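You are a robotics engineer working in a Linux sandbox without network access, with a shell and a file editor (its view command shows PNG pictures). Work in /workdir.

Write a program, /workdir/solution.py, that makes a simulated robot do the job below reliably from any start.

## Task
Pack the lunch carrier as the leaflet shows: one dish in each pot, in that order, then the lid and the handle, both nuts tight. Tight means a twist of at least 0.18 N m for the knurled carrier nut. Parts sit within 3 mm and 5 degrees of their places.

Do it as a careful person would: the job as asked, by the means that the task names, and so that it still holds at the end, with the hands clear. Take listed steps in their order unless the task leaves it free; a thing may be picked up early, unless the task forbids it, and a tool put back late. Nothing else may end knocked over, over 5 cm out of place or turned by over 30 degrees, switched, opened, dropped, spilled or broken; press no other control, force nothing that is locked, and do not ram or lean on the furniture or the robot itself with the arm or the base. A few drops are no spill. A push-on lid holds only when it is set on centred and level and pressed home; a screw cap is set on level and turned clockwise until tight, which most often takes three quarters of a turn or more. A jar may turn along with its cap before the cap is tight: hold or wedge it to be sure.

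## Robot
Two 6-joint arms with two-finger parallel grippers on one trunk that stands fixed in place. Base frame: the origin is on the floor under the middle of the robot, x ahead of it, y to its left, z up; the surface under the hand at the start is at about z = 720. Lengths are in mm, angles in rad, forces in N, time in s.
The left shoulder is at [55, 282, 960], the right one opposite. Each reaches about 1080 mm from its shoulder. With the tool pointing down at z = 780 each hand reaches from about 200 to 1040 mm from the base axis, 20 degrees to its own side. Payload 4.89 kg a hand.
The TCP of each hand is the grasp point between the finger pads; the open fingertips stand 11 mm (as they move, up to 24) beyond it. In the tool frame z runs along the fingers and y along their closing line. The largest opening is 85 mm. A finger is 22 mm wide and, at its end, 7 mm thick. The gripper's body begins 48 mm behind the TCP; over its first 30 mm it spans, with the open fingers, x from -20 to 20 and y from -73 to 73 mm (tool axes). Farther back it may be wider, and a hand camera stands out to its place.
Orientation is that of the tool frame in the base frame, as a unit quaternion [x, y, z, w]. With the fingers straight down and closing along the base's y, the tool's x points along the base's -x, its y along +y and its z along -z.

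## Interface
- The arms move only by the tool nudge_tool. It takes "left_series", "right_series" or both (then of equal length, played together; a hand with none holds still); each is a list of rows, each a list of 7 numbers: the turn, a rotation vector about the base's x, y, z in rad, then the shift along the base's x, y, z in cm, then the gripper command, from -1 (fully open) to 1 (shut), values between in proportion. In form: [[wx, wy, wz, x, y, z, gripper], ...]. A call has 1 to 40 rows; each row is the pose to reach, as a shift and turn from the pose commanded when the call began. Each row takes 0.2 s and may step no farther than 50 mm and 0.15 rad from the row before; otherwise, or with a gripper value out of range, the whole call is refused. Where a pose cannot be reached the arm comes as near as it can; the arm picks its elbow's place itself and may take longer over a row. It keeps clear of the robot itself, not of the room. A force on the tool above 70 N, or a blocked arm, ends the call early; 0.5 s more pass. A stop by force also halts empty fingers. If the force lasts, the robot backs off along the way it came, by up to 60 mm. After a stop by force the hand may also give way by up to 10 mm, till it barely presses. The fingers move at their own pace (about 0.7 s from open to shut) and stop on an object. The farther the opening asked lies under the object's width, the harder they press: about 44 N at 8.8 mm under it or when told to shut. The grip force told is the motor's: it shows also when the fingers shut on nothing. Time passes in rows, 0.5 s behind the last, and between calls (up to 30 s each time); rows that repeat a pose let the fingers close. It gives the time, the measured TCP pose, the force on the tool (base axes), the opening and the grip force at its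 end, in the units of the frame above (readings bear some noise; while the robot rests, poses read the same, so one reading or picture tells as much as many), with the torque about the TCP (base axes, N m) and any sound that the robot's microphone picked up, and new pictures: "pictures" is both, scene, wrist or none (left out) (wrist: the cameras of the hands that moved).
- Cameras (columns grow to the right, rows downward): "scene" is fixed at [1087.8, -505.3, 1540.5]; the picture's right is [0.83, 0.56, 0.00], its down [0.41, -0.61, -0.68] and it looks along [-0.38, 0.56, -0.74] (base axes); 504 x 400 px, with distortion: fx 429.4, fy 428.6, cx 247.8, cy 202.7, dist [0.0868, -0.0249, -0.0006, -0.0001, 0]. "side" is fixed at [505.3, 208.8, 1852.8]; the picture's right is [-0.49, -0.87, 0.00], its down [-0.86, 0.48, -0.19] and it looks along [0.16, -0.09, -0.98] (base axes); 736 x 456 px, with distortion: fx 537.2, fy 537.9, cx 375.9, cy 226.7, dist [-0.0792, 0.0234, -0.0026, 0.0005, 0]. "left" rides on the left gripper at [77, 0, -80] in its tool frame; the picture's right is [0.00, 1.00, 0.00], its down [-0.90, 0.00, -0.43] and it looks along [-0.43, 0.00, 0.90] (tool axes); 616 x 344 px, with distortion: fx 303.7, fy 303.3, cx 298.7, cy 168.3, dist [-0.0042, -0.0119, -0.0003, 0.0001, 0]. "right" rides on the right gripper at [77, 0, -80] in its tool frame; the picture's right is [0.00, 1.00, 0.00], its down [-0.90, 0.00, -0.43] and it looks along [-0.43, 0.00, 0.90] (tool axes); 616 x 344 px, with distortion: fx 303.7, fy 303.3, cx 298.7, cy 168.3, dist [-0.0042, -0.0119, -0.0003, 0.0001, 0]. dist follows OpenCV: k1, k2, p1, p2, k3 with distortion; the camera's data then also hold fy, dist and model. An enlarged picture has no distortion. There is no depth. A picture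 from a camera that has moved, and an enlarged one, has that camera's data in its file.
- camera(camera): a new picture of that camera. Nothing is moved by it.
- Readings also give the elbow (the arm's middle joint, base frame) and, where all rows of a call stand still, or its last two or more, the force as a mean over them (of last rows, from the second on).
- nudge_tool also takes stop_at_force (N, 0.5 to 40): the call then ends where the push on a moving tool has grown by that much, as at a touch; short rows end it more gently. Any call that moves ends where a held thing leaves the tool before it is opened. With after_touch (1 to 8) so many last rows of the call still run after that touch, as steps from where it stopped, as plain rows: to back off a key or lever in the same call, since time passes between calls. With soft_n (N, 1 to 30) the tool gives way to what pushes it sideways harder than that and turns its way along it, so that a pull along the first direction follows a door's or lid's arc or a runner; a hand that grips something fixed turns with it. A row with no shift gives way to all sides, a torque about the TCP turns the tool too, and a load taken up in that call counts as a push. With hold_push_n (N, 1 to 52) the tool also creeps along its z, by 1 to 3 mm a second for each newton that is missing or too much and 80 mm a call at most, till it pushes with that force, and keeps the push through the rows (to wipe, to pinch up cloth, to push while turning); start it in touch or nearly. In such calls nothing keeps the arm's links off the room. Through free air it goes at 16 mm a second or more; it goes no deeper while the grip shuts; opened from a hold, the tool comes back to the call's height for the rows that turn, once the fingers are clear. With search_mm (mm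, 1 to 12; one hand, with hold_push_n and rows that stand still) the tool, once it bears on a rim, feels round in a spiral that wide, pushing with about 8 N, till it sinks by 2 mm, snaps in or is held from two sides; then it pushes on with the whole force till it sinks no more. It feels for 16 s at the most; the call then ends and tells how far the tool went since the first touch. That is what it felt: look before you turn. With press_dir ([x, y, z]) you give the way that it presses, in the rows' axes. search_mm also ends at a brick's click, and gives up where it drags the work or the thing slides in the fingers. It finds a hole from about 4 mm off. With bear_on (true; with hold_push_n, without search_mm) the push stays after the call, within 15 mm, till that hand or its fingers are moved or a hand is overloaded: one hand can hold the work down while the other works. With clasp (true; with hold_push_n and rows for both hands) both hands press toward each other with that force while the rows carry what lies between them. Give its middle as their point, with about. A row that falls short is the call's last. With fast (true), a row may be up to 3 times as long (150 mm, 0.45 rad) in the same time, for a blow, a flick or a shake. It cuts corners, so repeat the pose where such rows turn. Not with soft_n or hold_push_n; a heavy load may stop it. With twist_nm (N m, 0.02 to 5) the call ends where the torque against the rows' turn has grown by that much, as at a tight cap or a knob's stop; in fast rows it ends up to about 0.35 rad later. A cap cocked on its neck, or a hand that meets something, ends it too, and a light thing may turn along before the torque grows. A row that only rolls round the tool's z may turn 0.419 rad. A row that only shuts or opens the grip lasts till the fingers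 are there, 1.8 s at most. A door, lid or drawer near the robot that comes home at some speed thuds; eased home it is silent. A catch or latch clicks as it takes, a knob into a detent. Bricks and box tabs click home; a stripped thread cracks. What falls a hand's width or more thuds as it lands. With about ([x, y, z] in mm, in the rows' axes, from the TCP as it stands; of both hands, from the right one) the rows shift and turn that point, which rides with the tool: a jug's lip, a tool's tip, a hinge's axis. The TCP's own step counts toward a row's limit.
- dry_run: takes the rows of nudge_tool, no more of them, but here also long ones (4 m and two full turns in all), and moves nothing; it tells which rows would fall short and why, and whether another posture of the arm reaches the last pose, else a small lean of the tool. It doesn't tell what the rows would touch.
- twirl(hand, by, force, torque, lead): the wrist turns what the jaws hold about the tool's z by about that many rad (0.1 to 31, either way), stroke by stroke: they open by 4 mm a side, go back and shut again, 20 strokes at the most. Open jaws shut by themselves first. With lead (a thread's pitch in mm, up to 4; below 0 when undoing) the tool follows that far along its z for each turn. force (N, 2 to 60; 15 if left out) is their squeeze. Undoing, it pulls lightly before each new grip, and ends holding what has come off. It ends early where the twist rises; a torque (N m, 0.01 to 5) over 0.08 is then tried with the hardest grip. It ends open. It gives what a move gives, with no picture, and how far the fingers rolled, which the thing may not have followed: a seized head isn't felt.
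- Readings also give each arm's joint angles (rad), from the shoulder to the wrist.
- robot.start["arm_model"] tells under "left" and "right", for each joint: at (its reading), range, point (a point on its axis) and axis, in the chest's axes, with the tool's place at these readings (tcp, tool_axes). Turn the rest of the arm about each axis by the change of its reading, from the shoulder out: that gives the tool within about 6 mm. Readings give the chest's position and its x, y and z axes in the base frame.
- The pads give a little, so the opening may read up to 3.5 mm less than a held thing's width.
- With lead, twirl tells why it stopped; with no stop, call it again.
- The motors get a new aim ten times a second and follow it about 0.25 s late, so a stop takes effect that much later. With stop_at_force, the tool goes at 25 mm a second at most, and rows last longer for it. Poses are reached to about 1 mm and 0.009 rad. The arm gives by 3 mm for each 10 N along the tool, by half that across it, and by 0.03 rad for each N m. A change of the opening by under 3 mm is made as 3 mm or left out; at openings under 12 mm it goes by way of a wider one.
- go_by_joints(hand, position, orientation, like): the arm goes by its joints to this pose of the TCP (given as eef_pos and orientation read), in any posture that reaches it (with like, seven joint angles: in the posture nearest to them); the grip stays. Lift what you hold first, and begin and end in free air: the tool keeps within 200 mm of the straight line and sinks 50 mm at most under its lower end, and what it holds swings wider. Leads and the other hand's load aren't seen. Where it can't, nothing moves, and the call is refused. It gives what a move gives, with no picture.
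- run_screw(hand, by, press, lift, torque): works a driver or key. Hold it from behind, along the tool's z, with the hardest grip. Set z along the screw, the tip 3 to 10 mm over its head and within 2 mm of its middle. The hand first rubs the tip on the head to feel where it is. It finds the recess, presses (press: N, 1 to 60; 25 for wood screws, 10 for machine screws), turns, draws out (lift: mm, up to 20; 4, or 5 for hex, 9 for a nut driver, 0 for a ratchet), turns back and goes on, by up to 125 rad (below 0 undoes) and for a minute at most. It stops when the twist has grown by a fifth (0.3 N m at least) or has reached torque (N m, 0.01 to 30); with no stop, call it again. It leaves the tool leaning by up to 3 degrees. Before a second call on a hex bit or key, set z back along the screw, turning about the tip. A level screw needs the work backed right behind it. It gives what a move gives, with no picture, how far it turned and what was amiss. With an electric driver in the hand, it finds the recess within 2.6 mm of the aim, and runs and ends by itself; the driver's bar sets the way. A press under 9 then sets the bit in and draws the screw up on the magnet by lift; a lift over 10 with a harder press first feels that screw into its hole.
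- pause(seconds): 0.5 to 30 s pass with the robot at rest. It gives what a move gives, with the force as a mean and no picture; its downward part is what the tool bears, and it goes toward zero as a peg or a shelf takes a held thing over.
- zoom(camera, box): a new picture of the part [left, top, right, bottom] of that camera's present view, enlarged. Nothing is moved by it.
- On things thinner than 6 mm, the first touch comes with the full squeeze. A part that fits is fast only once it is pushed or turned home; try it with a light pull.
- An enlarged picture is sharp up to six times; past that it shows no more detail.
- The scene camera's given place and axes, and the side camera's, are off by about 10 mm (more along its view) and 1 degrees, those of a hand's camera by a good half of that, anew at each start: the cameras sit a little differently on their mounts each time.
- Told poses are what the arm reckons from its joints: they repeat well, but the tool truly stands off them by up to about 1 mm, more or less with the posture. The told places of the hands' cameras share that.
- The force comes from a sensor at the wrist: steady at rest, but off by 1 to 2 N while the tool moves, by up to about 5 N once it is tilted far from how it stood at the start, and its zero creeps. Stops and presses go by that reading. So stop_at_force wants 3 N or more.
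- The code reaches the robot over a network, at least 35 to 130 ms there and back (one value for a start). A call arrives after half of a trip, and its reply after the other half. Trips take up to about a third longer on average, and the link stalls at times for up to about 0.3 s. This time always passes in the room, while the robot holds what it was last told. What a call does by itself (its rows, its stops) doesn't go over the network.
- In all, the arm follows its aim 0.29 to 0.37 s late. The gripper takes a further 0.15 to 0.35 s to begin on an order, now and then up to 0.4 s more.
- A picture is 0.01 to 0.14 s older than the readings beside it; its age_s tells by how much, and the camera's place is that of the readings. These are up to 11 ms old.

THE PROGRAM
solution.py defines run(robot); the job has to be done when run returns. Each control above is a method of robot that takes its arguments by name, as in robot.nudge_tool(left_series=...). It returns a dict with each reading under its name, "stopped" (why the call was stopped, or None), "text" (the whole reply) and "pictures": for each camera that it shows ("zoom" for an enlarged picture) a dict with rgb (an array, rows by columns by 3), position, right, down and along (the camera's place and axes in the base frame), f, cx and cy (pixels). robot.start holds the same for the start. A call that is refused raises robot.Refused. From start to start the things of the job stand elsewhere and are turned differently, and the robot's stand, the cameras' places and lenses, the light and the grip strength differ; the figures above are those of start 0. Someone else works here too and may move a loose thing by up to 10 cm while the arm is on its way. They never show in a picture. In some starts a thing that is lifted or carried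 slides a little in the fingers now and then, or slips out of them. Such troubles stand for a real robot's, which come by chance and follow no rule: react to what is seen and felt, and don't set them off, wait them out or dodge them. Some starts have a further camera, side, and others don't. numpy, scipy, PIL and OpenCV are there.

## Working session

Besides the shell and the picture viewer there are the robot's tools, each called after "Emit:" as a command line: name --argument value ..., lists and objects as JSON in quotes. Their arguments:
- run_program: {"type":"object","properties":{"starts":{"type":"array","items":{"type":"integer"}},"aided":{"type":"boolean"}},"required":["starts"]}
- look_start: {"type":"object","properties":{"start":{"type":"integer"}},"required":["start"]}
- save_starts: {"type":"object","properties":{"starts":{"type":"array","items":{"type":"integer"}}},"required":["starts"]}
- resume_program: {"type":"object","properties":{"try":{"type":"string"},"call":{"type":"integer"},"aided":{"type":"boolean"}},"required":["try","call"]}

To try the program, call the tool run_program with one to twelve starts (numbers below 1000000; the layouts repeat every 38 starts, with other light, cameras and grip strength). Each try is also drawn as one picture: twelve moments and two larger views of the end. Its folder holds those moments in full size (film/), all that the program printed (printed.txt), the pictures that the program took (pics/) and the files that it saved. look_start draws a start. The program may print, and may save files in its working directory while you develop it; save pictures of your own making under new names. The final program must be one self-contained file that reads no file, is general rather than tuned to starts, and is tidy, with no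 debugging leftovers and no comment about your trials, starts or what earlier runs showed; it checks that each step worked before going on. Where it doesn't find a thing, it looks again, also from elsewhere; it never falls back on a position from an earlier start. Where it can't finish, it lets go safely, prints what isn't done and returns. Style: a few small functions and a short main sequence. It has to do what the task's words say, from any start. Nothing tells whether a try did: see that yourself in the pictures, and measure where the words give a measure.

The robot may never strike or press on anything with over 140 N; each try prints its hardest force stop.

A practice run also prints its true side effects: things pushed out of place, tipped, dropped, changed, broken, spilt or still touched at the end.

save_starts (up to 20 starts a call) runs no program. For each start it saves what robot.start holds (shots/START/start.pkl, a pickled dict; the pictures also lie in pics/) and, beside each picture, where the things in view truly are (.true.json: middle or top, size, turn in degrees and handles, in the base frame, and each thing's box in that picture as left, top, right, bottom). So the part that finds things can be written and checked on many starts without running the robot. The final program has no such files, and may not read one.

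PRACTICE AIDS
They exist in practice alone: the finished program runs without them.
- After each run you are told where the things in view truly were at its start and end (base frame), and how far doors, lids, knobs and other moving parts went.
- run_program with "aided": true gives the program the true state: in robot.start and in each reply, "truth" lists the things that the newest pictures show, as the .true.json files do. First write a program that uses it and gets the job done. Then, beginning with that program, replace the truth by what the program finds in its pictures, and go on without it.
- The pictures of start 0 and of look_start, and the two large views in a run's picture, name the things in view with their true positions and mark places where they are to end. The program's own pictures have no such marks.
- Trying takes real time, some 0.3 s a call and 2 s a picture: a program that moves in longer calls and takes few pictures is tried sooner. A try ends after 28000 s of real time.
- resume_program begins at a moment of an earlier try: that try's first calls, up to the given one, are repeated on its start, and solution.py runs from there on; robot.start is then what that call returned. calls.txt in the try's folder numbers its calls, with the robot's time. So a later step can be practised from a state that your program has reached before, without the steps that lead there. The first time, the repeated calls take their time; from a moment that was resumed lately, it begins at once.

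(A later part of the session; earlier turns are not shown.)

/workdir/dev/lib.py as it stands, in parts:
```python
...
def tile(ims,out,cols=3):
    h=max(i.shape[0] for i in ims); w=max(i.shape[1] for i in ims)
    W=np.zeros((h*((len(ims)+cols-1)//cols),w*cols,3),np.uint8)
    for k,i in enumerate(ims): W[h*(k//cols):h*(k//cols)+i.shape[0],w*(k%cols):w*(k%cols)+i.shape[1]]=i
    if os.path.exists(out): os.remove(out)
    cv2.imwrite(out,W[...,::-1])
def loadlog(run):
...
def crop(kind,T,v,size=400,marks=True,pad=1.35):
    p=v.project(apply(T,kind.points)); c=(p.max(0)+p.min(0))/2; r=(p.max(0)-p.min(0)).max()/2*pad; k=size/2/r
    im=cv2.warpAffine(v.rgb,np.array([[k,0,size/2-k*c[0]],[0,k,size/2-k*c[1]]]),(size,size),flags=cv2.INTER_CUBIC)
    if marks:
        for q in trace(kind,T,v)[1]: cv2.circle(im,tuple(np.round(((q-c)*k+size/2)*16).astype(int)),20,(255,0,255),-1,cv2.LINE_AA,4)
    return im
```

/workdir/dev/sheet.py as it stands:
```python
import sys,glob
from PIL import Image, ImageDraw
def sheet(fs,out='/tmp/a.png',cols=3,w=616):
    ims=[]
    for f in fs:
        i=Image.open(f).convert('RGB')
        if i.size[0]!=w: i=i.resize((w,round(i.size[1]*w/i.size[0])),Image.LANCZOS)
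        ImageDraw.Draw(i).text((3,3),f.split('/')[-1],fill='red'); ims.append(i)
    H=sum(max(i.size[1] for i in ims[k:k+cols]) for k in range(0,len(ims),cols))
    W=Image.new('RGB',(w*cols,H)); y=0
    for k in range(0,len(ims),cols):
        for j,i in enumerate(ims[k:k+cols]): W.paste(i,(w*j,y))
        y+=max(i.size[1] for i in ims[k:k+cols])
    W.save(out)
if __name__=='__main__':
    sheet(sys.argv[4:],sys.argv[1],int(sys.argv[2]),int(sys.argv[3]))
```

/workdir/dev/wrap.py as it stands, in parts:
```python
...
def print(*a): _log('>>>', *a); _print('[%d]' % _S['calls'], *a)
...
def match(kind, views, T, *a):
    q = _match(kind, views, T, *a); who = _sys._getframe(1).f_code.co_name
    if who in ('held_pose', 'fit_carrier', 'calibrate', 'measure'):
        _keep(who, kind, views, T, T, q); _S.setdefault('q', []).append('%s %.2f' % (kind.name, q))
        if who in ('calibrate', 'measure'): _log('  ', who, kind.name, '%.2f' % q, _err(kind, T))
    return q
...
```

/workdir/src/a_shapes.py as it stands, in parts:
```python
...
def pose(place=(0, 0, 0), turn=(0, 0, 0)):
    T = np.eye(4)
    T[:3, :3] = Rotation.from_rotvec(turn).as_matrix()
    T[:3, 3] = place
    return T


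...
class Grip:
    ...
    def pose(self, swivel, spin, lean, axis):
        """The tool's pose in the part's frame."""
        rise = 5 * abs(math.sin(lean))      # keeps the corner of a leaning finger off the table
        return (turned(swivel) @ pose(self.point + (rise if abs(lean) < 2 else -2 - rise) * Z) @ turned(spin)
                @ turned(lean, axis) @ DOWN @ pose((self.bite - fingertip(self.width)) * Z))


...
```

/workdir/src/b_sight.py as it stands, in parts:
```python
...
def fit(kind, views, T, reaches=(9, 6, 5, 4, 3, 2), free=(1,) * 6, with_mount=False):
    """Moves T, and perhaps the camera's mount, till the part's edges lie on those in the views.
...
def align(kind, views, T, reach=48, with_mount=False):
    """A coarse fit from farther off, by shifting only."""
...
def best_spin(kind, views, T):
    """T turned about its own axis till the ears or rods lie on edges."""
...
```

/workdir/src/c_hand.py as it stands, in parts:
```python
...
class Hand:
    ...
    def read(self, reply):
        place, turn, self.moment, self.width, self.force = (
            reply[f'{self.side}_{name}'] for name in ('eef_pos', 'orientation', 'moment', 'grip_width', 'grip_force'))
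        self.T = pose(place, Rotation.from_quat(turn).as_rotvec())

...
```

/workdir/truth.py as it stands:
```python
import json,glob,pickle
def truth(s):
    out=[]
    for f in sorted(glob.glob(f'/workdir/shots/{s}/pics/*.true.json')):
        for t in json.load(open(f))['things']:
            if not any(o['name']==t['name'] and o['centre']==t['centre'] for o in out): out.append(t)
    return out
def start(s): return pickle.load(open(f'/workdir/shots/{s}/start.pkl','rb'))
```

Emit:
resume_program --try "020_start149" --call 138

```text
start 149: the program ran to its end; ended at 707 s after 346 calls; force stops 0; side effects: none; picture: runs/029_start149/film.png
truly, at the start (base frame, mm): lunch carrier frame middle [840.0, 45.0, 816.0], turned -89.0 degrees; carrier pot middle [913.0, 266.0, 749.0], turned -114.0 degrees; thick corn cake middle [884.0, -236.0, 744.0], turned 168.0 degrees; carrier pot middle [715.0, 218.0, 749.0], turned -89.0 degrees; pork patty middle [848.0, -372.0, 745.0], turned -143.0 degrees; carrier pot middle [901.0, 463.0, 749.0], turned 142.0 degrees; green sauce tub middle [657.0, -270.0, 741.0], turned -113.0 degrees; carrier pot middle [662.0, 474.0, 749.0], turned 118.0 degrees; little caramel flan middle [762.0, -407.0, 737.0], turned -24.0 degrees; carrier lid middle [718.0, -133.0, 744.0], turned -95.0 degrees; carrier handle middle [685.0, 29.0, 760.0], turned 44.0 degrees; knurled carrier nut middle [951.0, -141.0, 733.0], turned -87.0 degrees; knurled carrier nut middle [872.0, -119.0, 738.0], turned 10.0 degrees; green serving mat middle [794.0, -301.0, 732.0], turned -89.0 degrees; lunch board middle [790.0, 44.0, 725.0], turned -89.0 degrees
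truly, at the end (base frame, mm): lunch carrier frame middle [840.0, 45.0, 816.0], turned -89.0 degrees; carrier pot middle [913.0, 266.0, 749.0], turned -114.0 degrees; thick corn cake middle [884.0, -234.0, 744.0], turned 170.0 degrees; carrier pot middle [840.0, 45.0, 755.0], turned -89.0 degrees; pork patty middle [848.0, -371.0, 745.0], turned -143.0 degrees; carrier pot middle [901.0, 463.0, 749.0], turned 142.0 degrees; green sauce tub middle [658.0, -269.0, 741.0], turned -113.0 degrees; carrier pot middle [662.0, 474.0, 749.0], turned 118.0 degrees; little caramel flan middle [760.0, -407.0, 737.0], turned -26.0 degrees; carrier lid middle [718.0, -133.0, 744.0], turned -95.0 degrees; carrier handle middle [685.0, 29.0, 760.0], turned 44.0 degrees; knurled carrier nut middle [951.0, -141.0, 733.0], turned -87.0 degrees; knurled carrier nut middle [872.0, -119.0, 738.0], turned 10.0 degrees; green serving mat middle [794.0, -300.0, 732.0], turned -89.0 degrees
[32] corn cake 2 w 52.4 [0.1, 1.6, 1.3, 0.7] [0.5, 1.4, 0.9, 0.7] [0.7, 0.8, 1.1, 0.6] dz -1.80
[60] corn cake 2.7 w 52.0 [1.2, 1.6, 1.3, 0.9] [0.9, 0.9, 0.5, 1.2] [0.9, 1.3, 1.4, 1.0] dz -1.80
[83] corn cake 3.5 w 52.0 [1.1, 1.3, 1.4, 1.1] [0.0, 0.0, 0.0, 0.1] [0.0, 0.0, 0.1, 0.0] dz -1.10
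[115] pork patty 1.2 w 52.8 [0.3, 0.6, 0.4, 0.6] [0.0, 0.0, 0.1, 0.0] [0.1, 0.1, 0.1, 0.0] dz -0.70
[143] pork patty 1.6 w 52.4 [1.5, 1.6, 1.4, 1.2] [1.5, 0.9, 1.6, 1.0] [1.5, 1.4, 1.7, 1.2] dz -1.60
[165] pork patty 2 w 51.6 [0.0, 0.1, 0.0, 0.1] [0.1, 0.1, 0.1, 0.1] [0.0, 0.0, 0.0, 0.1] dz -0.70
[203] sauce tub 1 w 48.4 [1.4, 1.5, 1.8, 1.4] [1.7, 1.7, 1.4, 1.4] [1.5, 1.1, 1.6, 1.5] dz -1.00
[231] sauce tub 1.5 w 48.0 [2.7, 2.3, 3.1, 3.1] [2.6, 2.4, 2.3, 2.7] [2.8, 1.9, 2.9, 2.8] dz -1.60
[259] sauce tub 2 w 48.0 [2.6, 2.7, 3.0, 2.3] [2.5, 2.3, 2.8, 2.4] [2.5, 2.9, 2.6, 2.4] dz -1.00
[291] flan 2 w 51.6 [0.0, 0.8, 0.7, 0.1] [0.1, 0.1, 0.4, 0.1] [0.2, 0.5, 0.0, 0.2] dz -1.10
[314] flan 3 w 50.8 [0.4, 0.2, 1.0, 0.3] [0.4, 0.8, 0.1, 0.6] [0.0, 0.0, 0.0, 0.0] dz -0.90
[338] flan 4 w 48.4 [2.2, 1.2, 1.2, 1.8] [0.3, 0.6, 0.1, 0.1] [0.2, 0.1, 0.4, 0.0] dz -0.70
[344] END 707 s
```

```bash
cd /workdir && cat runs/029_start149/log.txt | grep stop | cut -c1-200; python dev/sheet.py /tmp/a.png 6 300 runs/029_start149/corn*.png runs/029_start149/pork*.png runs/029_start149/sauc*.png runs/029_start149/flan*.png
```

```text
[  72   325 p7]    stop right stopped in row 4 (right hand): the held thing left the tool; [885.9, -234.1, 772.1] [-0.2, 0.1, -0.5] 52.0 []
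[ 148   433 p14]    stop right stopped in row 2 (right hand): the held thing left the tool; [849.4, -371.5, 758.6] [0.0, -0.1, 0.2] 51.6 []
[ 236   558 p22]    stop right stopped in row 2 (right hand): the held thing left the tool; [657.8, -269.7, 755.5] [-0.1, -0.2, 0.2] 49.6 []
[ 292   631 p28]    stop right stopped in row 6 (right hand): the force on the tool changed [762.2, -412.7, 756.5] [0.4, -0.3, 0.7] 51.6 []
[ 305   650 p29]    stop right stopped in row 1 (right hand): the held thing left the tool; [762.0, -412.5, 766.3] [-0.3, -0.3, -0.1] 50.8 []
[ 327   683 p31]    stop right stopped in row 4 (right hand): the held thing left the tool; [762.2, -413.0, 766.4] [0.1, -1.0, 0.5] 48.4 []
[ 339   696 p32]    stop right stopped in row 5 (right hand): the force on the tool changed [762.4, -412.7, 762.8] [0.4, -0.8, 1.7] 48.4 []
```

View /tmp/a.png

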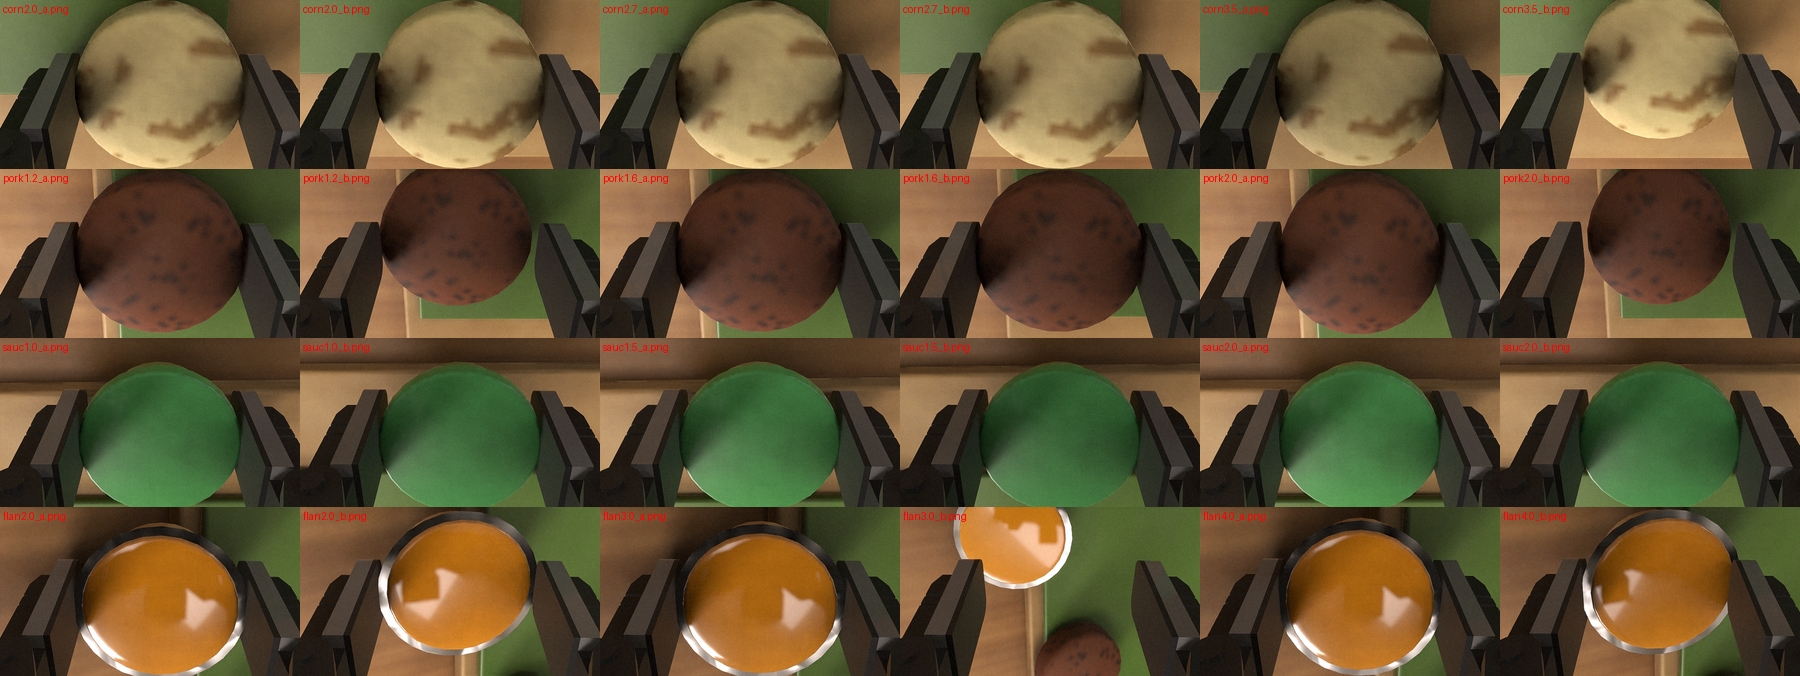

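```bash
cd /workdir
python - <<'EOF'
import glob,re,numpy as np,collections
R=collections.defaultdict(list)
for f in glob.glob('runs/0[12]*/log.txt'):
    if not re.search('runs/0(19|20)',f): continue
    for l in open(f):
        m=re.search(r' see (.*) (left|right) match ([\d.]+) .*ERR \[(.*)\] yaw (\S+) tilt (\S+)',l)
        if m:
            e=np.array(m[4].split(),float); R[m[1],bool(np.linalg.norm(e)<6)].append(float(m[3]))
for k in sorted(R): v=np.sort(R[k]); print(k,len(v),v[:14],'...',np.median(v),v[-6:])
EOF
echo; cut -c1-200 runs/020_start132/log.txt; echo; tail -12 runs/020_start120/log.txt | cut -c1-260
```

```text
('corn cake', False) 17 [0.13 0.15 0.15 0.16 0.16 0.17 0.17 0.18 0.26 0.26 0.27 0.28 0.29 0.35] ... 0.26 [0.28 0.29 0.35 0.35 0.57 0.6 ]
('corn cake', True) 107 [0.58 0.59 0.6  0.61 0.62 0.62 0.63 0.64 0.64 0.65 0.65 0.65 0.65 0.66] ... 0.92 [0.99 0.99 0.99 0.99 0.99 1.  ]
('flan', True) 35 [0.79 0.84 0.88 0.88 0.91 0.92 0.92 0.92 0.93 0.93 0.93 0.94 0.94 0.94] ... 0.95 [0.98 0.98 0.98 0.98 0.98 0.99]
('frame', False) 8 [0.39 0.39 0.39 0.43 0.43 0.44 0.45 0.48] ... 0.43 [0.39 0.43 0.43 0.44 0.45 0.48]
('frame', True) 35 [0.87 0.91 0.91 0.91 0.92 0.92 0.92 0.92 0.92 0.92 0.92 0.92 0.92 0.92] ... 0.93 [0.95 0.95 0.95 0.96 0.96 0.96]
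('handle', True) 119 [0.57 0.62 0.68 0.69 0.74 0.74 0.75 0.77 0.78 0.79 0.79 0.79 0.79 0.8 ] ... 0.86 [0.93 0.93 0.94 0.94 0.95 0.95]
('lid', True) 51 [0.85 0.87 0.88 0.89 0.89 0.9  0.9  0.9  0.9  0.9  0.9  0.91 0.91 0.91] ... 0.94 [0.98 0.98 0.98 0.98 0.98 0.99]
('nut', False) 51 [0.38 0.47 0.54 0.55 0.58 0.58 0.59 0.59 0.6  0.6  0.6  0.62 0.62 0.63] ... 0.66 [0.72 0.74 0.75 0.75 0.75 0.77]
('nut', True) 73 [0.   0.68 0.72 0.73 0.75 0.79 0.8  0.82 0.83 0.84 0.85 0.86 0.86 0.86] ... 0.94 [0.97 0.97 0.97 0.97 0.97 0.97]
('pork patty', False) 28 [0.58 0.59 0.61 0.61 0.61 0.62 0.63 0.64 0.64 0.65 0.65 0.65 0.65 0.66] ... 0.66 [0.69 0.69 0.69 0.69 0.7  0.71]
('pork patty', True) 64 [0.53 0.54 0.57 0.59 0.59 0.6  0.6  0.63 0.64 0.64 0.64 0.64 0.64 0.65] ... 0.95 [0.99 0.99 0.99 0.99 0.99 1.  ]
('pot', False) 20 [0.26 0.28 0.29 0.29 0.34 0.38 0.39 0.43 0.47 0.76 0.76 0.77 0.78 0.78] ... 0.76 [0.79 0.79 0.8  0.81 0.82 0.83]
('pot', True) 435 [0.75 0.77 0.77 0.78 0.78 0.79 0.8  0.8  0.81 0.81 0.81 0.82 0.82 0.82] ... 0.88 [0.97 0.97 0.97 0.97 0.98 0.98]
('sauce tub', True) 41 [0.74 0.8  0.8  0.8  0.82 0.84 0.85 0.86 0.87 0.87 0.87 0.88 0.88 0.88] ... 0.9 [0.96 0.97 0.97 0.97 0.97 0.98]

[  26    40 p11]    calibrate lid 0.96 [ 633.3 -122.3  730.3] yaw -89.9 tilt 0.0 ERR [ 0.3 -0.3  0.3] yaw 0.1 tilt 0.0
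[  26    40 p11] calibrate right lid [ 624.18 -120.    730.  ] True [-3.11  7.34 -1.16] [-0.08  0.09 -0.25]
[  42    69 p17]    calibrate pot 0.44 [625.9 268.6 730.1] yaw 80.3 tilt 1.2 ERR [-1.  -1.  -0.2] yaw 1.3 tilt 1.2
[  42    69 p17] calibrate left pot [622.97 277.86 730.  ] False [0. 0. 0.] [0. 0. 0.]
[  57    96 p23]    calibrate pot 0.41 [777.7 218.9 727.3] yaw -91.1 tilt 2.5 ERR [-0.   0.5 -3. ] yaw -1.1 tilt 2.5
[  57    96 p23] calibrate left pot [776.99 224.8  730.  ] False [0. 0. 0.] [0. 0. 0.]
[  71   123 p29]    calibrate pot 0.29 [757.7  45.5 697.3] yaw 87.3 tilt 3.9 ERR [ -20.  -173.6  -33.1] yaw -2.7 tilt 3.9
[  71   123 p29] calibrate left pot [743.57  43.56 730.  ] False [0. 0. 0.] [0. 0. 0.]
[  71   123 p29] >>> The job is not done: the left camera could not be calibrated.
[  72   127 p29] >>> END 127 s

[  27    40 p11]    calibrate lid 0.88 [ 733.1 -173.1  731. ] yaw -90.0 tilt 0.3 ERR [ 0. -1.  1.] yaw -0.0 tilt 0.3
[  27    40 p11] calibrate right lid [ 729.76 -178.31  730.  ] True [ 6.61  3.36 -2.24] [ 0.13 -0.16 -0.19]
[  43    70 p17]    calibrate pot 0.86 [732.7 167.2 728.6] yaw -89.9 tilt 0.3 ERR [-0.3 -0.7 -1.7] yaw 0.1 tilt 0.3
[  43    70 p17] calibrate left pot [728.97 181.02 730.  ] True [-10.5    6.97   8.86] [-0.36 -0.23  0.38]
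[  48    79 p19]  see frame right match 0.94 [854.8  -8.2 731.4] yaw 90.1 tilt 0.0 ERR [-0.2 -1.2  1.2] yaw 0.1 tilt 0.0 0.2s
[  53    88 p21]  see pot left match 0.90 [732.9 167.3 728.1] yaw -89.9 tilt 0.0 ERR [-0.1 -0.7 -2.2] yaw 0.1 tilt 0.0 0.4s
[  57    92 p23]  see pot left match 0.83 [719.3 436.2 727.7] yaw -150.1 tilt 11.2 ERR [-0.5 -1.1 -1.9] yaw -0.1 tilt 0.2 5.7s
[  61   102 p25]  see pot left match 0.91 [876.8 167.1 728.4] yaw -89.9 tilt 0.0 ERR [-0.2 -0.9 -1.9] yaw 0.1 tilt 0.0 0.4s
[  64   107 p26]    stop left stopped in row 3 (left hand): the arm was blocked (forearm o [850.1, 434.3, 985.4] [1.1, 0.1, 0.1] 85.3 ['the left forearm leant on something, up to 43 N', 'stops so far: 1']
[  64   107 p26] >>> The job is not done: the left arm was stopped: stopped in row 3 (left hand): the arm was blocked (forearm on something outside); the commanded pose is now the measured one.
[  65   110 p26]    stop left  [420.0, 331.2, 1049.2] [1.0, 0.3, -0.1] 85.3 ['the left forearm leant on something, up to 11 N', 'stops so far: 1']
[  65   110 p26] >>> END 110 s
```

```bash
cd /workdir && cat > dev/t24.py <<'EOF'
from lib import *
L=loadlog('020_start132'); ims=[]
for e in L[1:3]:
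    for v in e['get'](): ims.append(crop(e['K'],e['T'],v,300,pad=1.25))
tile(ims,'/tmp/a.png',6)
EOF
python dev/t24.py; ls runs/020_start120/film | tail -5
```

```text
07_65s.png
08_77s.png
09_90s.png
10_100s.png
11_110s.png
```

View /tmp/a.png

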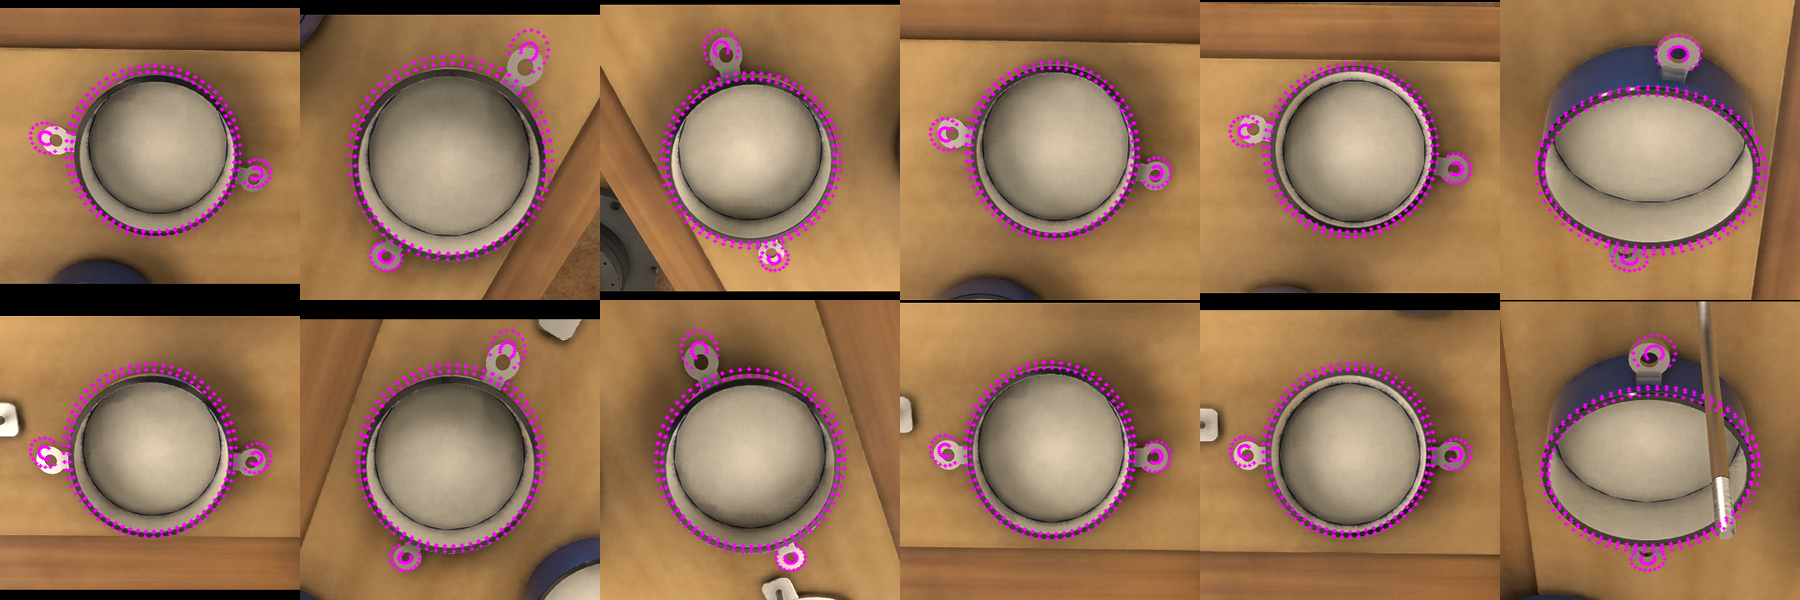

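View /workdir/runs/020_start120/film.png

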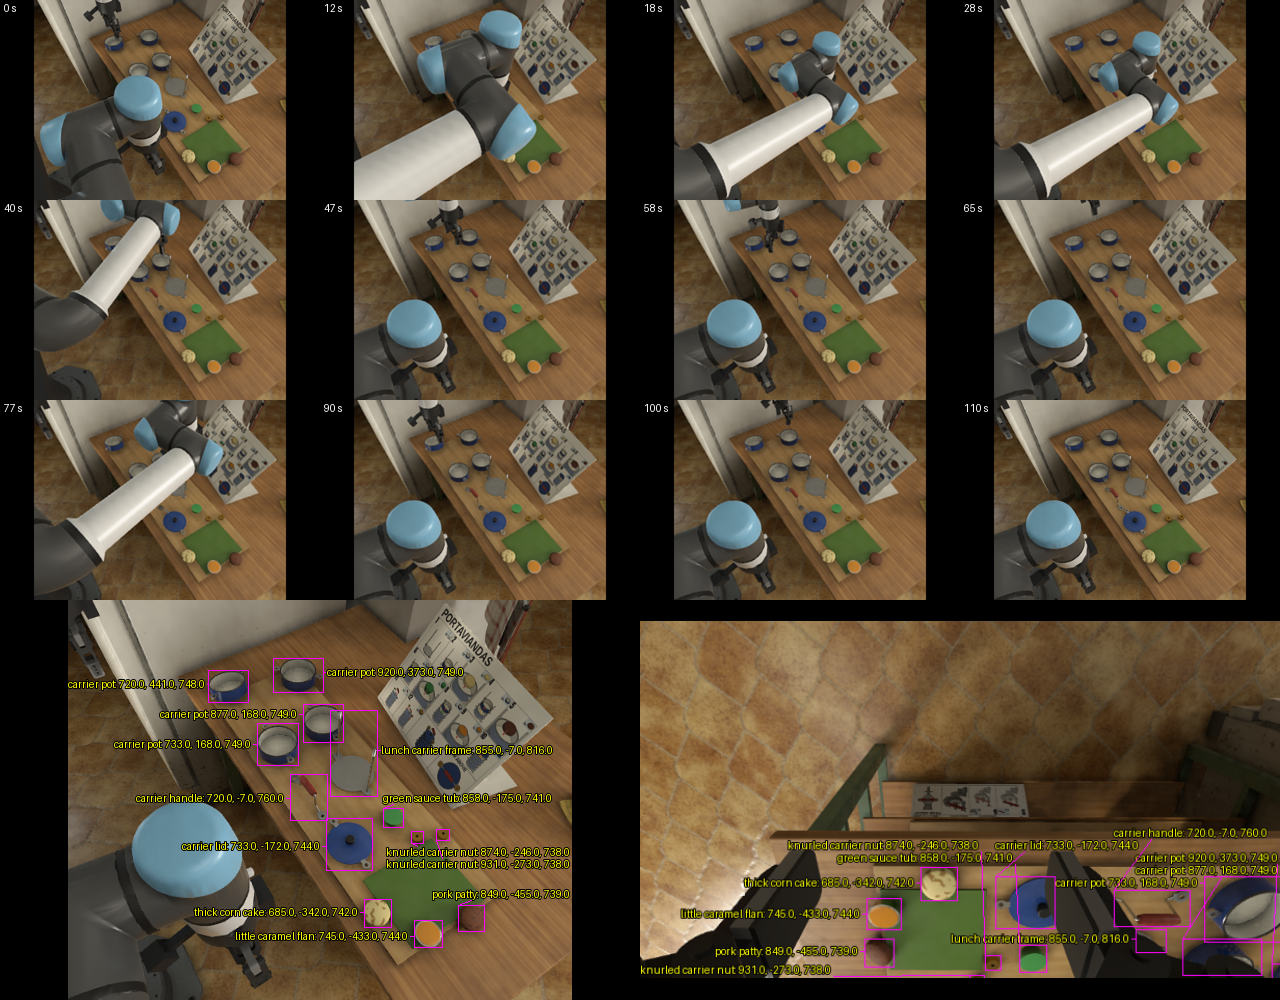

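```bash
cd /workdir && cat > dev/t25.py <<'EOF'
from lib import *
import re
def cal(kind, views, foot, hand, depth):
    hand.mount = pose(depth * Z)
    T = align(kind, views, pose(foot), with_mount=True)
    T = fit(kind, views, best_spin(kind, views[:3], T), (14, 11, 9, 6, 5, 4, 3, 2, 2), with_mount=True)
    return match(kind, views, T), T, hand.mount
for run in sorted(glob.glob('/workdir/runs/020_*')):
    feet=[np.array(m.split(),float) for m in re.findall(r'calibrate (?:left|right) \w+ \[(.*?)\]',open(run+'/log.txt').read())]
    for e,foot in zip([e for e in loadlog(run.split('/')[-1]) if e['tag']=='calibrate'],feet):
        views=e['get'](); hand=views[0].hand; m0=hand.mount
        for v in views: v.hand=hand
        print(run[-3:],e['kind'],'was %.2f'%e['score'],m0[:3,3],end=' | ')
        t0=time.time()
        for d in (0,-9,9):
            q,T,m=cal(e['K'],views,foot,hand,d); print('%.2f'%q,m[:3,3].round(1),end=' ')
        print('%.1fs'%(time.time()-t0))
EOF
python dev/t25.py
```

```text
120 lid was 0.88 [ 6.61  3.36 -2.24] | 0.89 [ 6.6  3.3 -2.2] 0.89 [ 6.6  3.4 -2.2] 0.89 [ 6.6  3.4 -2.2] 1.1s
120 pot was 0.86 [-10.5    6.97   8.86] | 0.86 [-10.5   7.    8.9] 0.86 [-10.5   7.    8.9] 0.86 [-10.5   6.9   8.9] 1.5s
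122 lid was 0.96 [0.61 0.27 5.33] | 0.96 [0.6 0.3 5.3] 0.96 [0.6 0.3 5.3] 0.97 [0.6 0.3 5.3] 1.1s
122 pot was 0.84 [ 1.1   4.03 -2.08] | 0.85 [ 1.1  4.1 -2.1] 0.85 [ 1.1  4.1 -2.1] 0.85 [ 1.1  4.1 -2.1] 1.6s
130 lid was 0.96 [ 0.82  4.39 21.33] | 0.96 [ 0.8  4.4 21.3] 0.96 [ 0.8  4.3 21.3] 0.96 [ 0.8  4.4 21.3] 1.1s
130 pot was 0.83 [-2.85 -1.15  0.06] | 0.83 [-2.8 -1.2  0.1] 0.83 [-2.8 -1.1  0.1] 0.83 [-2.8 -1.2  0.1] 1.5s
132 lid was 0.96 [-3.11  7.34 -1.16] | 0.97 [-3.1  7.3 -1.2] 0.97 [-3.1  7.4 -1.2] 0.97 [-3.1  7.3 -1.2] 1.2s
132 pot was 0.44 [-0.59  2.85 27.72] | 0.80 [-2.  -1.2 15.3] 0.46 [-1.2  4.3 21. ] 0.85 [-2.1 -1.2 15.1] 1.5s
132 pot was 0.41 [-1.12  3.58 29.05] | 0.51 [-2.4  1.5 20.1] 0.49 [-1.8  4.  23.5] 0.82 [-2.2 -0.8 14.6] 1.5s
132 pot was 0.29 [-1.78 -6.5  32.66] | 0.26 [-1.6 -6.3 33.5] 0.30 [-0.1 -5.6 31.9] 0.29 [-0.4 -6.9 31.3] 1.5s
133 lid was 0.97 [ 3.65 -2.17  7.97] | 0.97 [ 3.6 -2.2  8. ] 0.97 [ 3.6 -2.2  8. ] 0.98 [ 3.6 -2.2  8. ] 1.0s
133 pot was 0.85 [  4.51   2.44 -14.57] | 0.85 [  4.5   2.4 -14.6] 0.85 [  4.5   2.4 -14.6] 0.85 [  4.5   2.4 -14.6] 1.5s
135 lid was 0.99 [-0.76  1.04 -8.46] | 0.99 [-0.8  1.  -8.5] 0.99 [-0.8  1.  -8.5] 0.99 [-0.8  1.  -8.5] 1.0s
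135 pot was 0.83 [ 3.52 -6.2  -4.38] | 0.83 [ 3.5 -6.2 -4.4] 0.83 [ 3.5 -6.2 -4.4] 0.83 [ 3.5 -6.2 -4.4] 1.5s
138 lid was 0.98 [ 0.71  1.57 12.82] | 0.98 [ 0.8  1.6 12.8] 0.42 [1.3 0.9 8.9] 0.98 [ 0.7  1.6 12.8] 1.1s
138 pot was 0.89 [ 4.06 -1.3  -4.45] | 0.88 [ 4.1 -1.3 -4.5] 0.89 [ 4.1 -1.3 -4.5] 0.89 [ 4.1 -1.3 -4.4] 1.6s
139 lid was 0.93 [ 2.01  1.26 -5.72] | 0.93 [ 2.   1.3 -5.7] 0.92 [ 2.   1.3 -5.7] 0.92 [ 2.   1.3 -5.7] 1.1s
139 pot was 0.75 [5.01 1.31 3.25] | 0.76 [5.  1.3 3.2] 0.76 [5.  1.4 3.3] 0.76 [5.  1.3 3.2] 1.6s
145 lid was 0.78 [-3.79 -1.95 -3.51] | 0.94 [-3.9 -1.7 -3.6] 0.94 [-3.9 -1.7 -3.6] 0.94 [-3.9 -1.7 -3.6] 1.1s
145 pot was 0.82 [  5.86   4.32 -18.44] | 0.82 [  5.9   4.3 -18.4] 0.83 [  5.9   4.3 -18.4] 0.83 [  5.9   4.3 -18.5] 1.5s
146 lid was 0.95 [ 2.43 -2.67 12.65] | 0.95 [ 2.4 -2.7 12.6] 0.95 [ 2.4 -2.7 12.7] 0.95 [ 2.4 -2.7 12.7] 1.1s
146 pot was 0.84 [-0.57 -3.55  1.16] | 0.84 [-0.6 -3.5  1.2] 0.84 [-0.5 -3.5  1.4] 0.84 [-0.6 -3.5  1.2] 1.5s
147 lid was 0.99 [-4.74  4.62  3.33] | 0.99 [-4.8  4.6  3.3] 0.99 [-4.7  4.6  3.3] 0.99 [-4.7  4.6  3.3] 1.0s
147 pot was 0.33 [ 6.31  1.38 17.82] | 0.43 [ 6.  -1.2 15.9] 0.55 [ 5.2 -0.1 13.6] 0.84 [ 5.5 -2.7 10.7] 1.5s
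147 pot was 0.39 [10.81  4.92  1.89] | 0.87 [ 5.8 -3.2 11. ] 0.85 [ 5.7 -3.5 11.5] 0.87 [ 5.8 -3.3 11.1] 1.5s
147 lid was 0.89 [ 5.44 -3.21 10.69] | 0.89 [ 5.4 -3.2 10.7] 0.89 [ 5.5 -3.2 10.6] 0.89 [ 5.4 -3.2 10.7] 1.0s
149 lid was 0.96 [-1.93  7.34  5.69] | 0.97 [-1.9  7.4  5.7] 0.97 [-1.9  7.3  5.7] 0.96 [-1.9  7.3  5.7] 1.1s
149 pot was 0.84 [ 6.77 -6.06  7.41] | 0.84 [ 6.8 -6.1  7.4] 0.57 [ 7.  -3.  10.6] 0.84 [ 6.8 -6.1  7.4] 1.5s
```

```bash
cd /workdir && sed -n '/PACK corn/,$p' runs/020_start147/log.txt | head -12 | cut -c1-200; echo; grep -n "not where" runs/020_start139/log.txt | head -3; sed -n '/not where/,$p' runs/020_start139/log.txt | head -14 | cut -c1-200; grep -B12 "not where" runs/020_start139/log.txt | head -14 | cut -c1-200; cat dev/t6.py; python - <<'EOF'
import cv2,numpy as np
a=[cv2.imread(f'/workdir/runs/020_start{s}/film.png') for s in (147,139)]
cv2.imwrite('/tmp/a.png',np.vstack([x[600:] for x in a]))
EOF
```

```text
[ 233   375 p93] PACK corn cake
[ 233   375 p93] PLAN corn cake 1 None 0.3s
[ 233   375 p93] PLAN corn cake 1 None 0.2s
[ 233   375 p93] >>> Trying again: no way to grasp the corn cake.
[ 237   379 p95]  see pot left match 0.92 [805.9  92.2 735.7] yaw 89.8 tilt 0.0 ERR [-0.1 -0.8 -0.6] yaw -0.2 tilt 0.0 0.1s
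[ 237   379 p95]    carrier 0.82 [805.1  92.5 730.6] yaw -90.0 tilt 0.0 ERR [ 0.1 -0.5  0.4] yaw 0.0 tilt 0.0
[ 242   388 p97]  see corn cake right match 0.86 [ 901.2 -182.9  729.4] yaw -19.3 tilt 27.9 ERR [1.6 1.  0.5] yaw 0.0 tilt 4.9 0.0s
[ 242   388 p97] PLAN corn cake 1 None 0.3s
[ 242   388 p97] PLAN corn cake 1 None 0.1s
[ 242   388 p97] >>> Trying again: no way to grasp the corn cake.
[ 247   398 p99]  see pot left match 0.89 [806.   92.2 735.3] yaw 89.8 tilt 0.0 ERR [ 0.  -0.8 -1. ] yaw -0.2 tilt 0.0 0.1s
[ 247   398 p99]    carrier 0.82 [805.1  92.6 730.2] yaw -90.0 tilt 0.0 ERR [ 0.1 -0.4 -0. ] yaw -0.0 tilt 0.0

53:[ 212   332 p76] >>> Trying again: the pot was not where it had been.
[ 212   332 p76] >>> Trying again: the pot was not where it had been.
[ 216   343 p78]  see pot left match 0.88 [855.9  61.2 735.5] yaw 90.8 tilt 0.0 ERR [-0.1 -0.8 -0.8] yaw -0.2 tilt 0.0 0.1s
[ 216   343 p78]    carrier 0.87 [856.   61.1 729.5] yaw -89.4 tilt 0.0 ERR [ 0.   0.1 -0.8] yaw 0.6 tilt 0.0
[ 220   346 p80]  see pot left match 0.78 [855.9  61.1 702.7] yaw 88.1 tilt 0.0 ERR [ -0.1  -0.9 -33.6] yaw -2.9 tilt 0.0 7.7s
[ 220   346 p80] PLAN pot 1 None 0.3s
[ 220   346 p80] PLAN pot 2 None 0.3s
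[ 220   346 p80] >>> Trying again: no way to grasp the pot.
[ 224   358 p82]  see pot left match 0.88 [855.6  61.  735.4] yaw 90.8 tilt 0.0 ERR [-0.4 -1.  -0.9] yaw -0.2 tilt 0.0 0.1s
[ 224   358 p82]    carrier 0.88 [855.7  60.9 729.4] yaw -89.5 tilt 0.0 ERR [-0.3 -0.1 -0.9] yaw 0.5 tilt 0.0
[ 228   362 p84]  see pot left match 0.80 [856.1  61.4 701.4] yaw 83.7 tilt 0.0 ERR [  0.1  -0.6 -34.9] yaw -7.3 tilt 0.0 7.9s
[ 228   362 p84] PLAN pot 1 None 0.3s
[ 228   362 p84] PLAN pot 2 None 0.3s
[ 228   362 p84] >>> Trying again: no way to grasp the pot.
[ 232   374 p86]  see pot left match 0.89 [855.7  61.1 735.5] yaw 90.8 tilt 0.0 ERR [-0.3 -0.9 -0.8] yaw -0.2 tilt 0.0 0.1s
[ 178   271 p63] PLAN pot 1 ('left', array([ 0.  ,  0.  , -0.05]), array([0.  , 0.  , 1.58])) 0.3s
[ 183   281 p65]  see pot left match 0.89 [855.6  60.9 735.5] yaw 90.8 tilt 0.0 ERR [-0.4 -1.1 -0.8] yaw -0.2 tilt 0.0 0.1s
[ 183   281 p65]    carrier 0.89 [855.8  60.8 729.4] yaw -89.5 tilt 0.0 ERR [-0.2 -0.2 -0.8] yaw 0.5 tilt 0.0
[ 187   285 p67]  see pot left match 0.90 [707.9 216.3 729.3] yaw -2.8 tilt 0.0 ERR [-1.1 -0.7 -1. ] yaw 0.2 tilt 0.0 0.1s
[ 191   290 p68]  see pot left match 0.88 [708.1 216.3 729.4] yaw -2.8 tilt 0.0 ERR [-0.9 -0.7 -0.9] yaw 0.2 tilt 0.0 0.1s
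[ 193   294 p68]    stop left stopped in row 10 (left hand): the force on the tool changed [710.7, 267.6, 783.0] [0.8, -0.1, 1.1] 29.7 []
[ 193   294 p68] >>> Trying again: the fingers met something beside the pot.
[ 200   304 p70]  see pot left match 0.87 [855.9  61.1 735.2] yaw 90.8 tilt 0.0 ERR [-0.1 -0.9 -1.1] yaw -0.2 tilt 0.0 0.1s
[ 200   304 p70]    carrier 0.88 [856.   60.9 729.3] yaw -89.4 tilt 0.0 ERR [-0.  -0.1 -0.9] yaw 0.6 tilt 0.0
[ 204   309 p72]  see pot left match 0.38 [706.2 196.7 708.9] yaw 49.6 tilt 0.0 ERR [-86.8 -44.3 -21.4] yaw 52.6 tilt 0.0 8.1s
[ 208   320 p74]  see pot left match 0.34 [717.9 198.9 705.3] yaw -127.7 tilt 16.0 ERR [-80.  -43.6 -25.7] yaw 55.3 tilt 16.0 7.6s
[ 212   332 p76]  see pot left match 0.77 [858.8  64.2 698.8] yaw -97.1 tilt 8.3 ERR [  1.    0.2 -37.7] yaw -8.1 tilt 8.3 7.7s
[ 212   332 p76] >>> Trying again: the pot was not where it had been.
exec(open('/workdir/dev/lib.py').read())
from truth import start
class R: pass
def true_table(s):
    r=R(); r.start=start(s); tb=Table(r); T=truth(s); used=set()
    for p in tb.parts:
        i,t=next((i,t) for i,t in enumerate(T) if kind_of(t['name']) is p.kind and i not in used); used.add(i)
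        p.local=pose(t['centre'])@turned(math.radians(t['yaw']))@turned(math.radians(t['tilt']),X)@pose(-p.kind.middle)
    tb.pots.sort(key=lambda pot: distance(pot.T, tb.frame.T)); tb.nuts.sort(key=lambda nut: nut.T[1, 3])
    tb.flat_places=[p.T[:3,3] for p in (*tb.pots,tb.lid,tb.handle) if tilt(p.T)<.01]
    return tb
if __name__=='__main__':
  for s in map(int,sys.argv[1:]):
    tb=true_table(s); out=[]; t0=time.time()
    for part,seat in [*stacking_list(tb),*((n,pose((s*math.copysign(68,tb.frame.T[1,0]),0,160))) for n,s in zip(tb.nuts,(-1,1)))]:
        c=plan(tb,part,[tb.frame.T@seat],LIFT if part.kind in DISHES else hover_height(seat),0)
        out.append(part.kind.name[:3]+':'+('%s%.1f/%.1f'%(c[0].side[0],norm(attitude(c[2]@c[1])[:2]),norm(attitude(c[3]@c[1])[:2])) if c else 'NONE'))
        part.T=tb.frame.T@seat
    print(s,*out,'%.0fs'%(time.time()-t0),flush=True)
```

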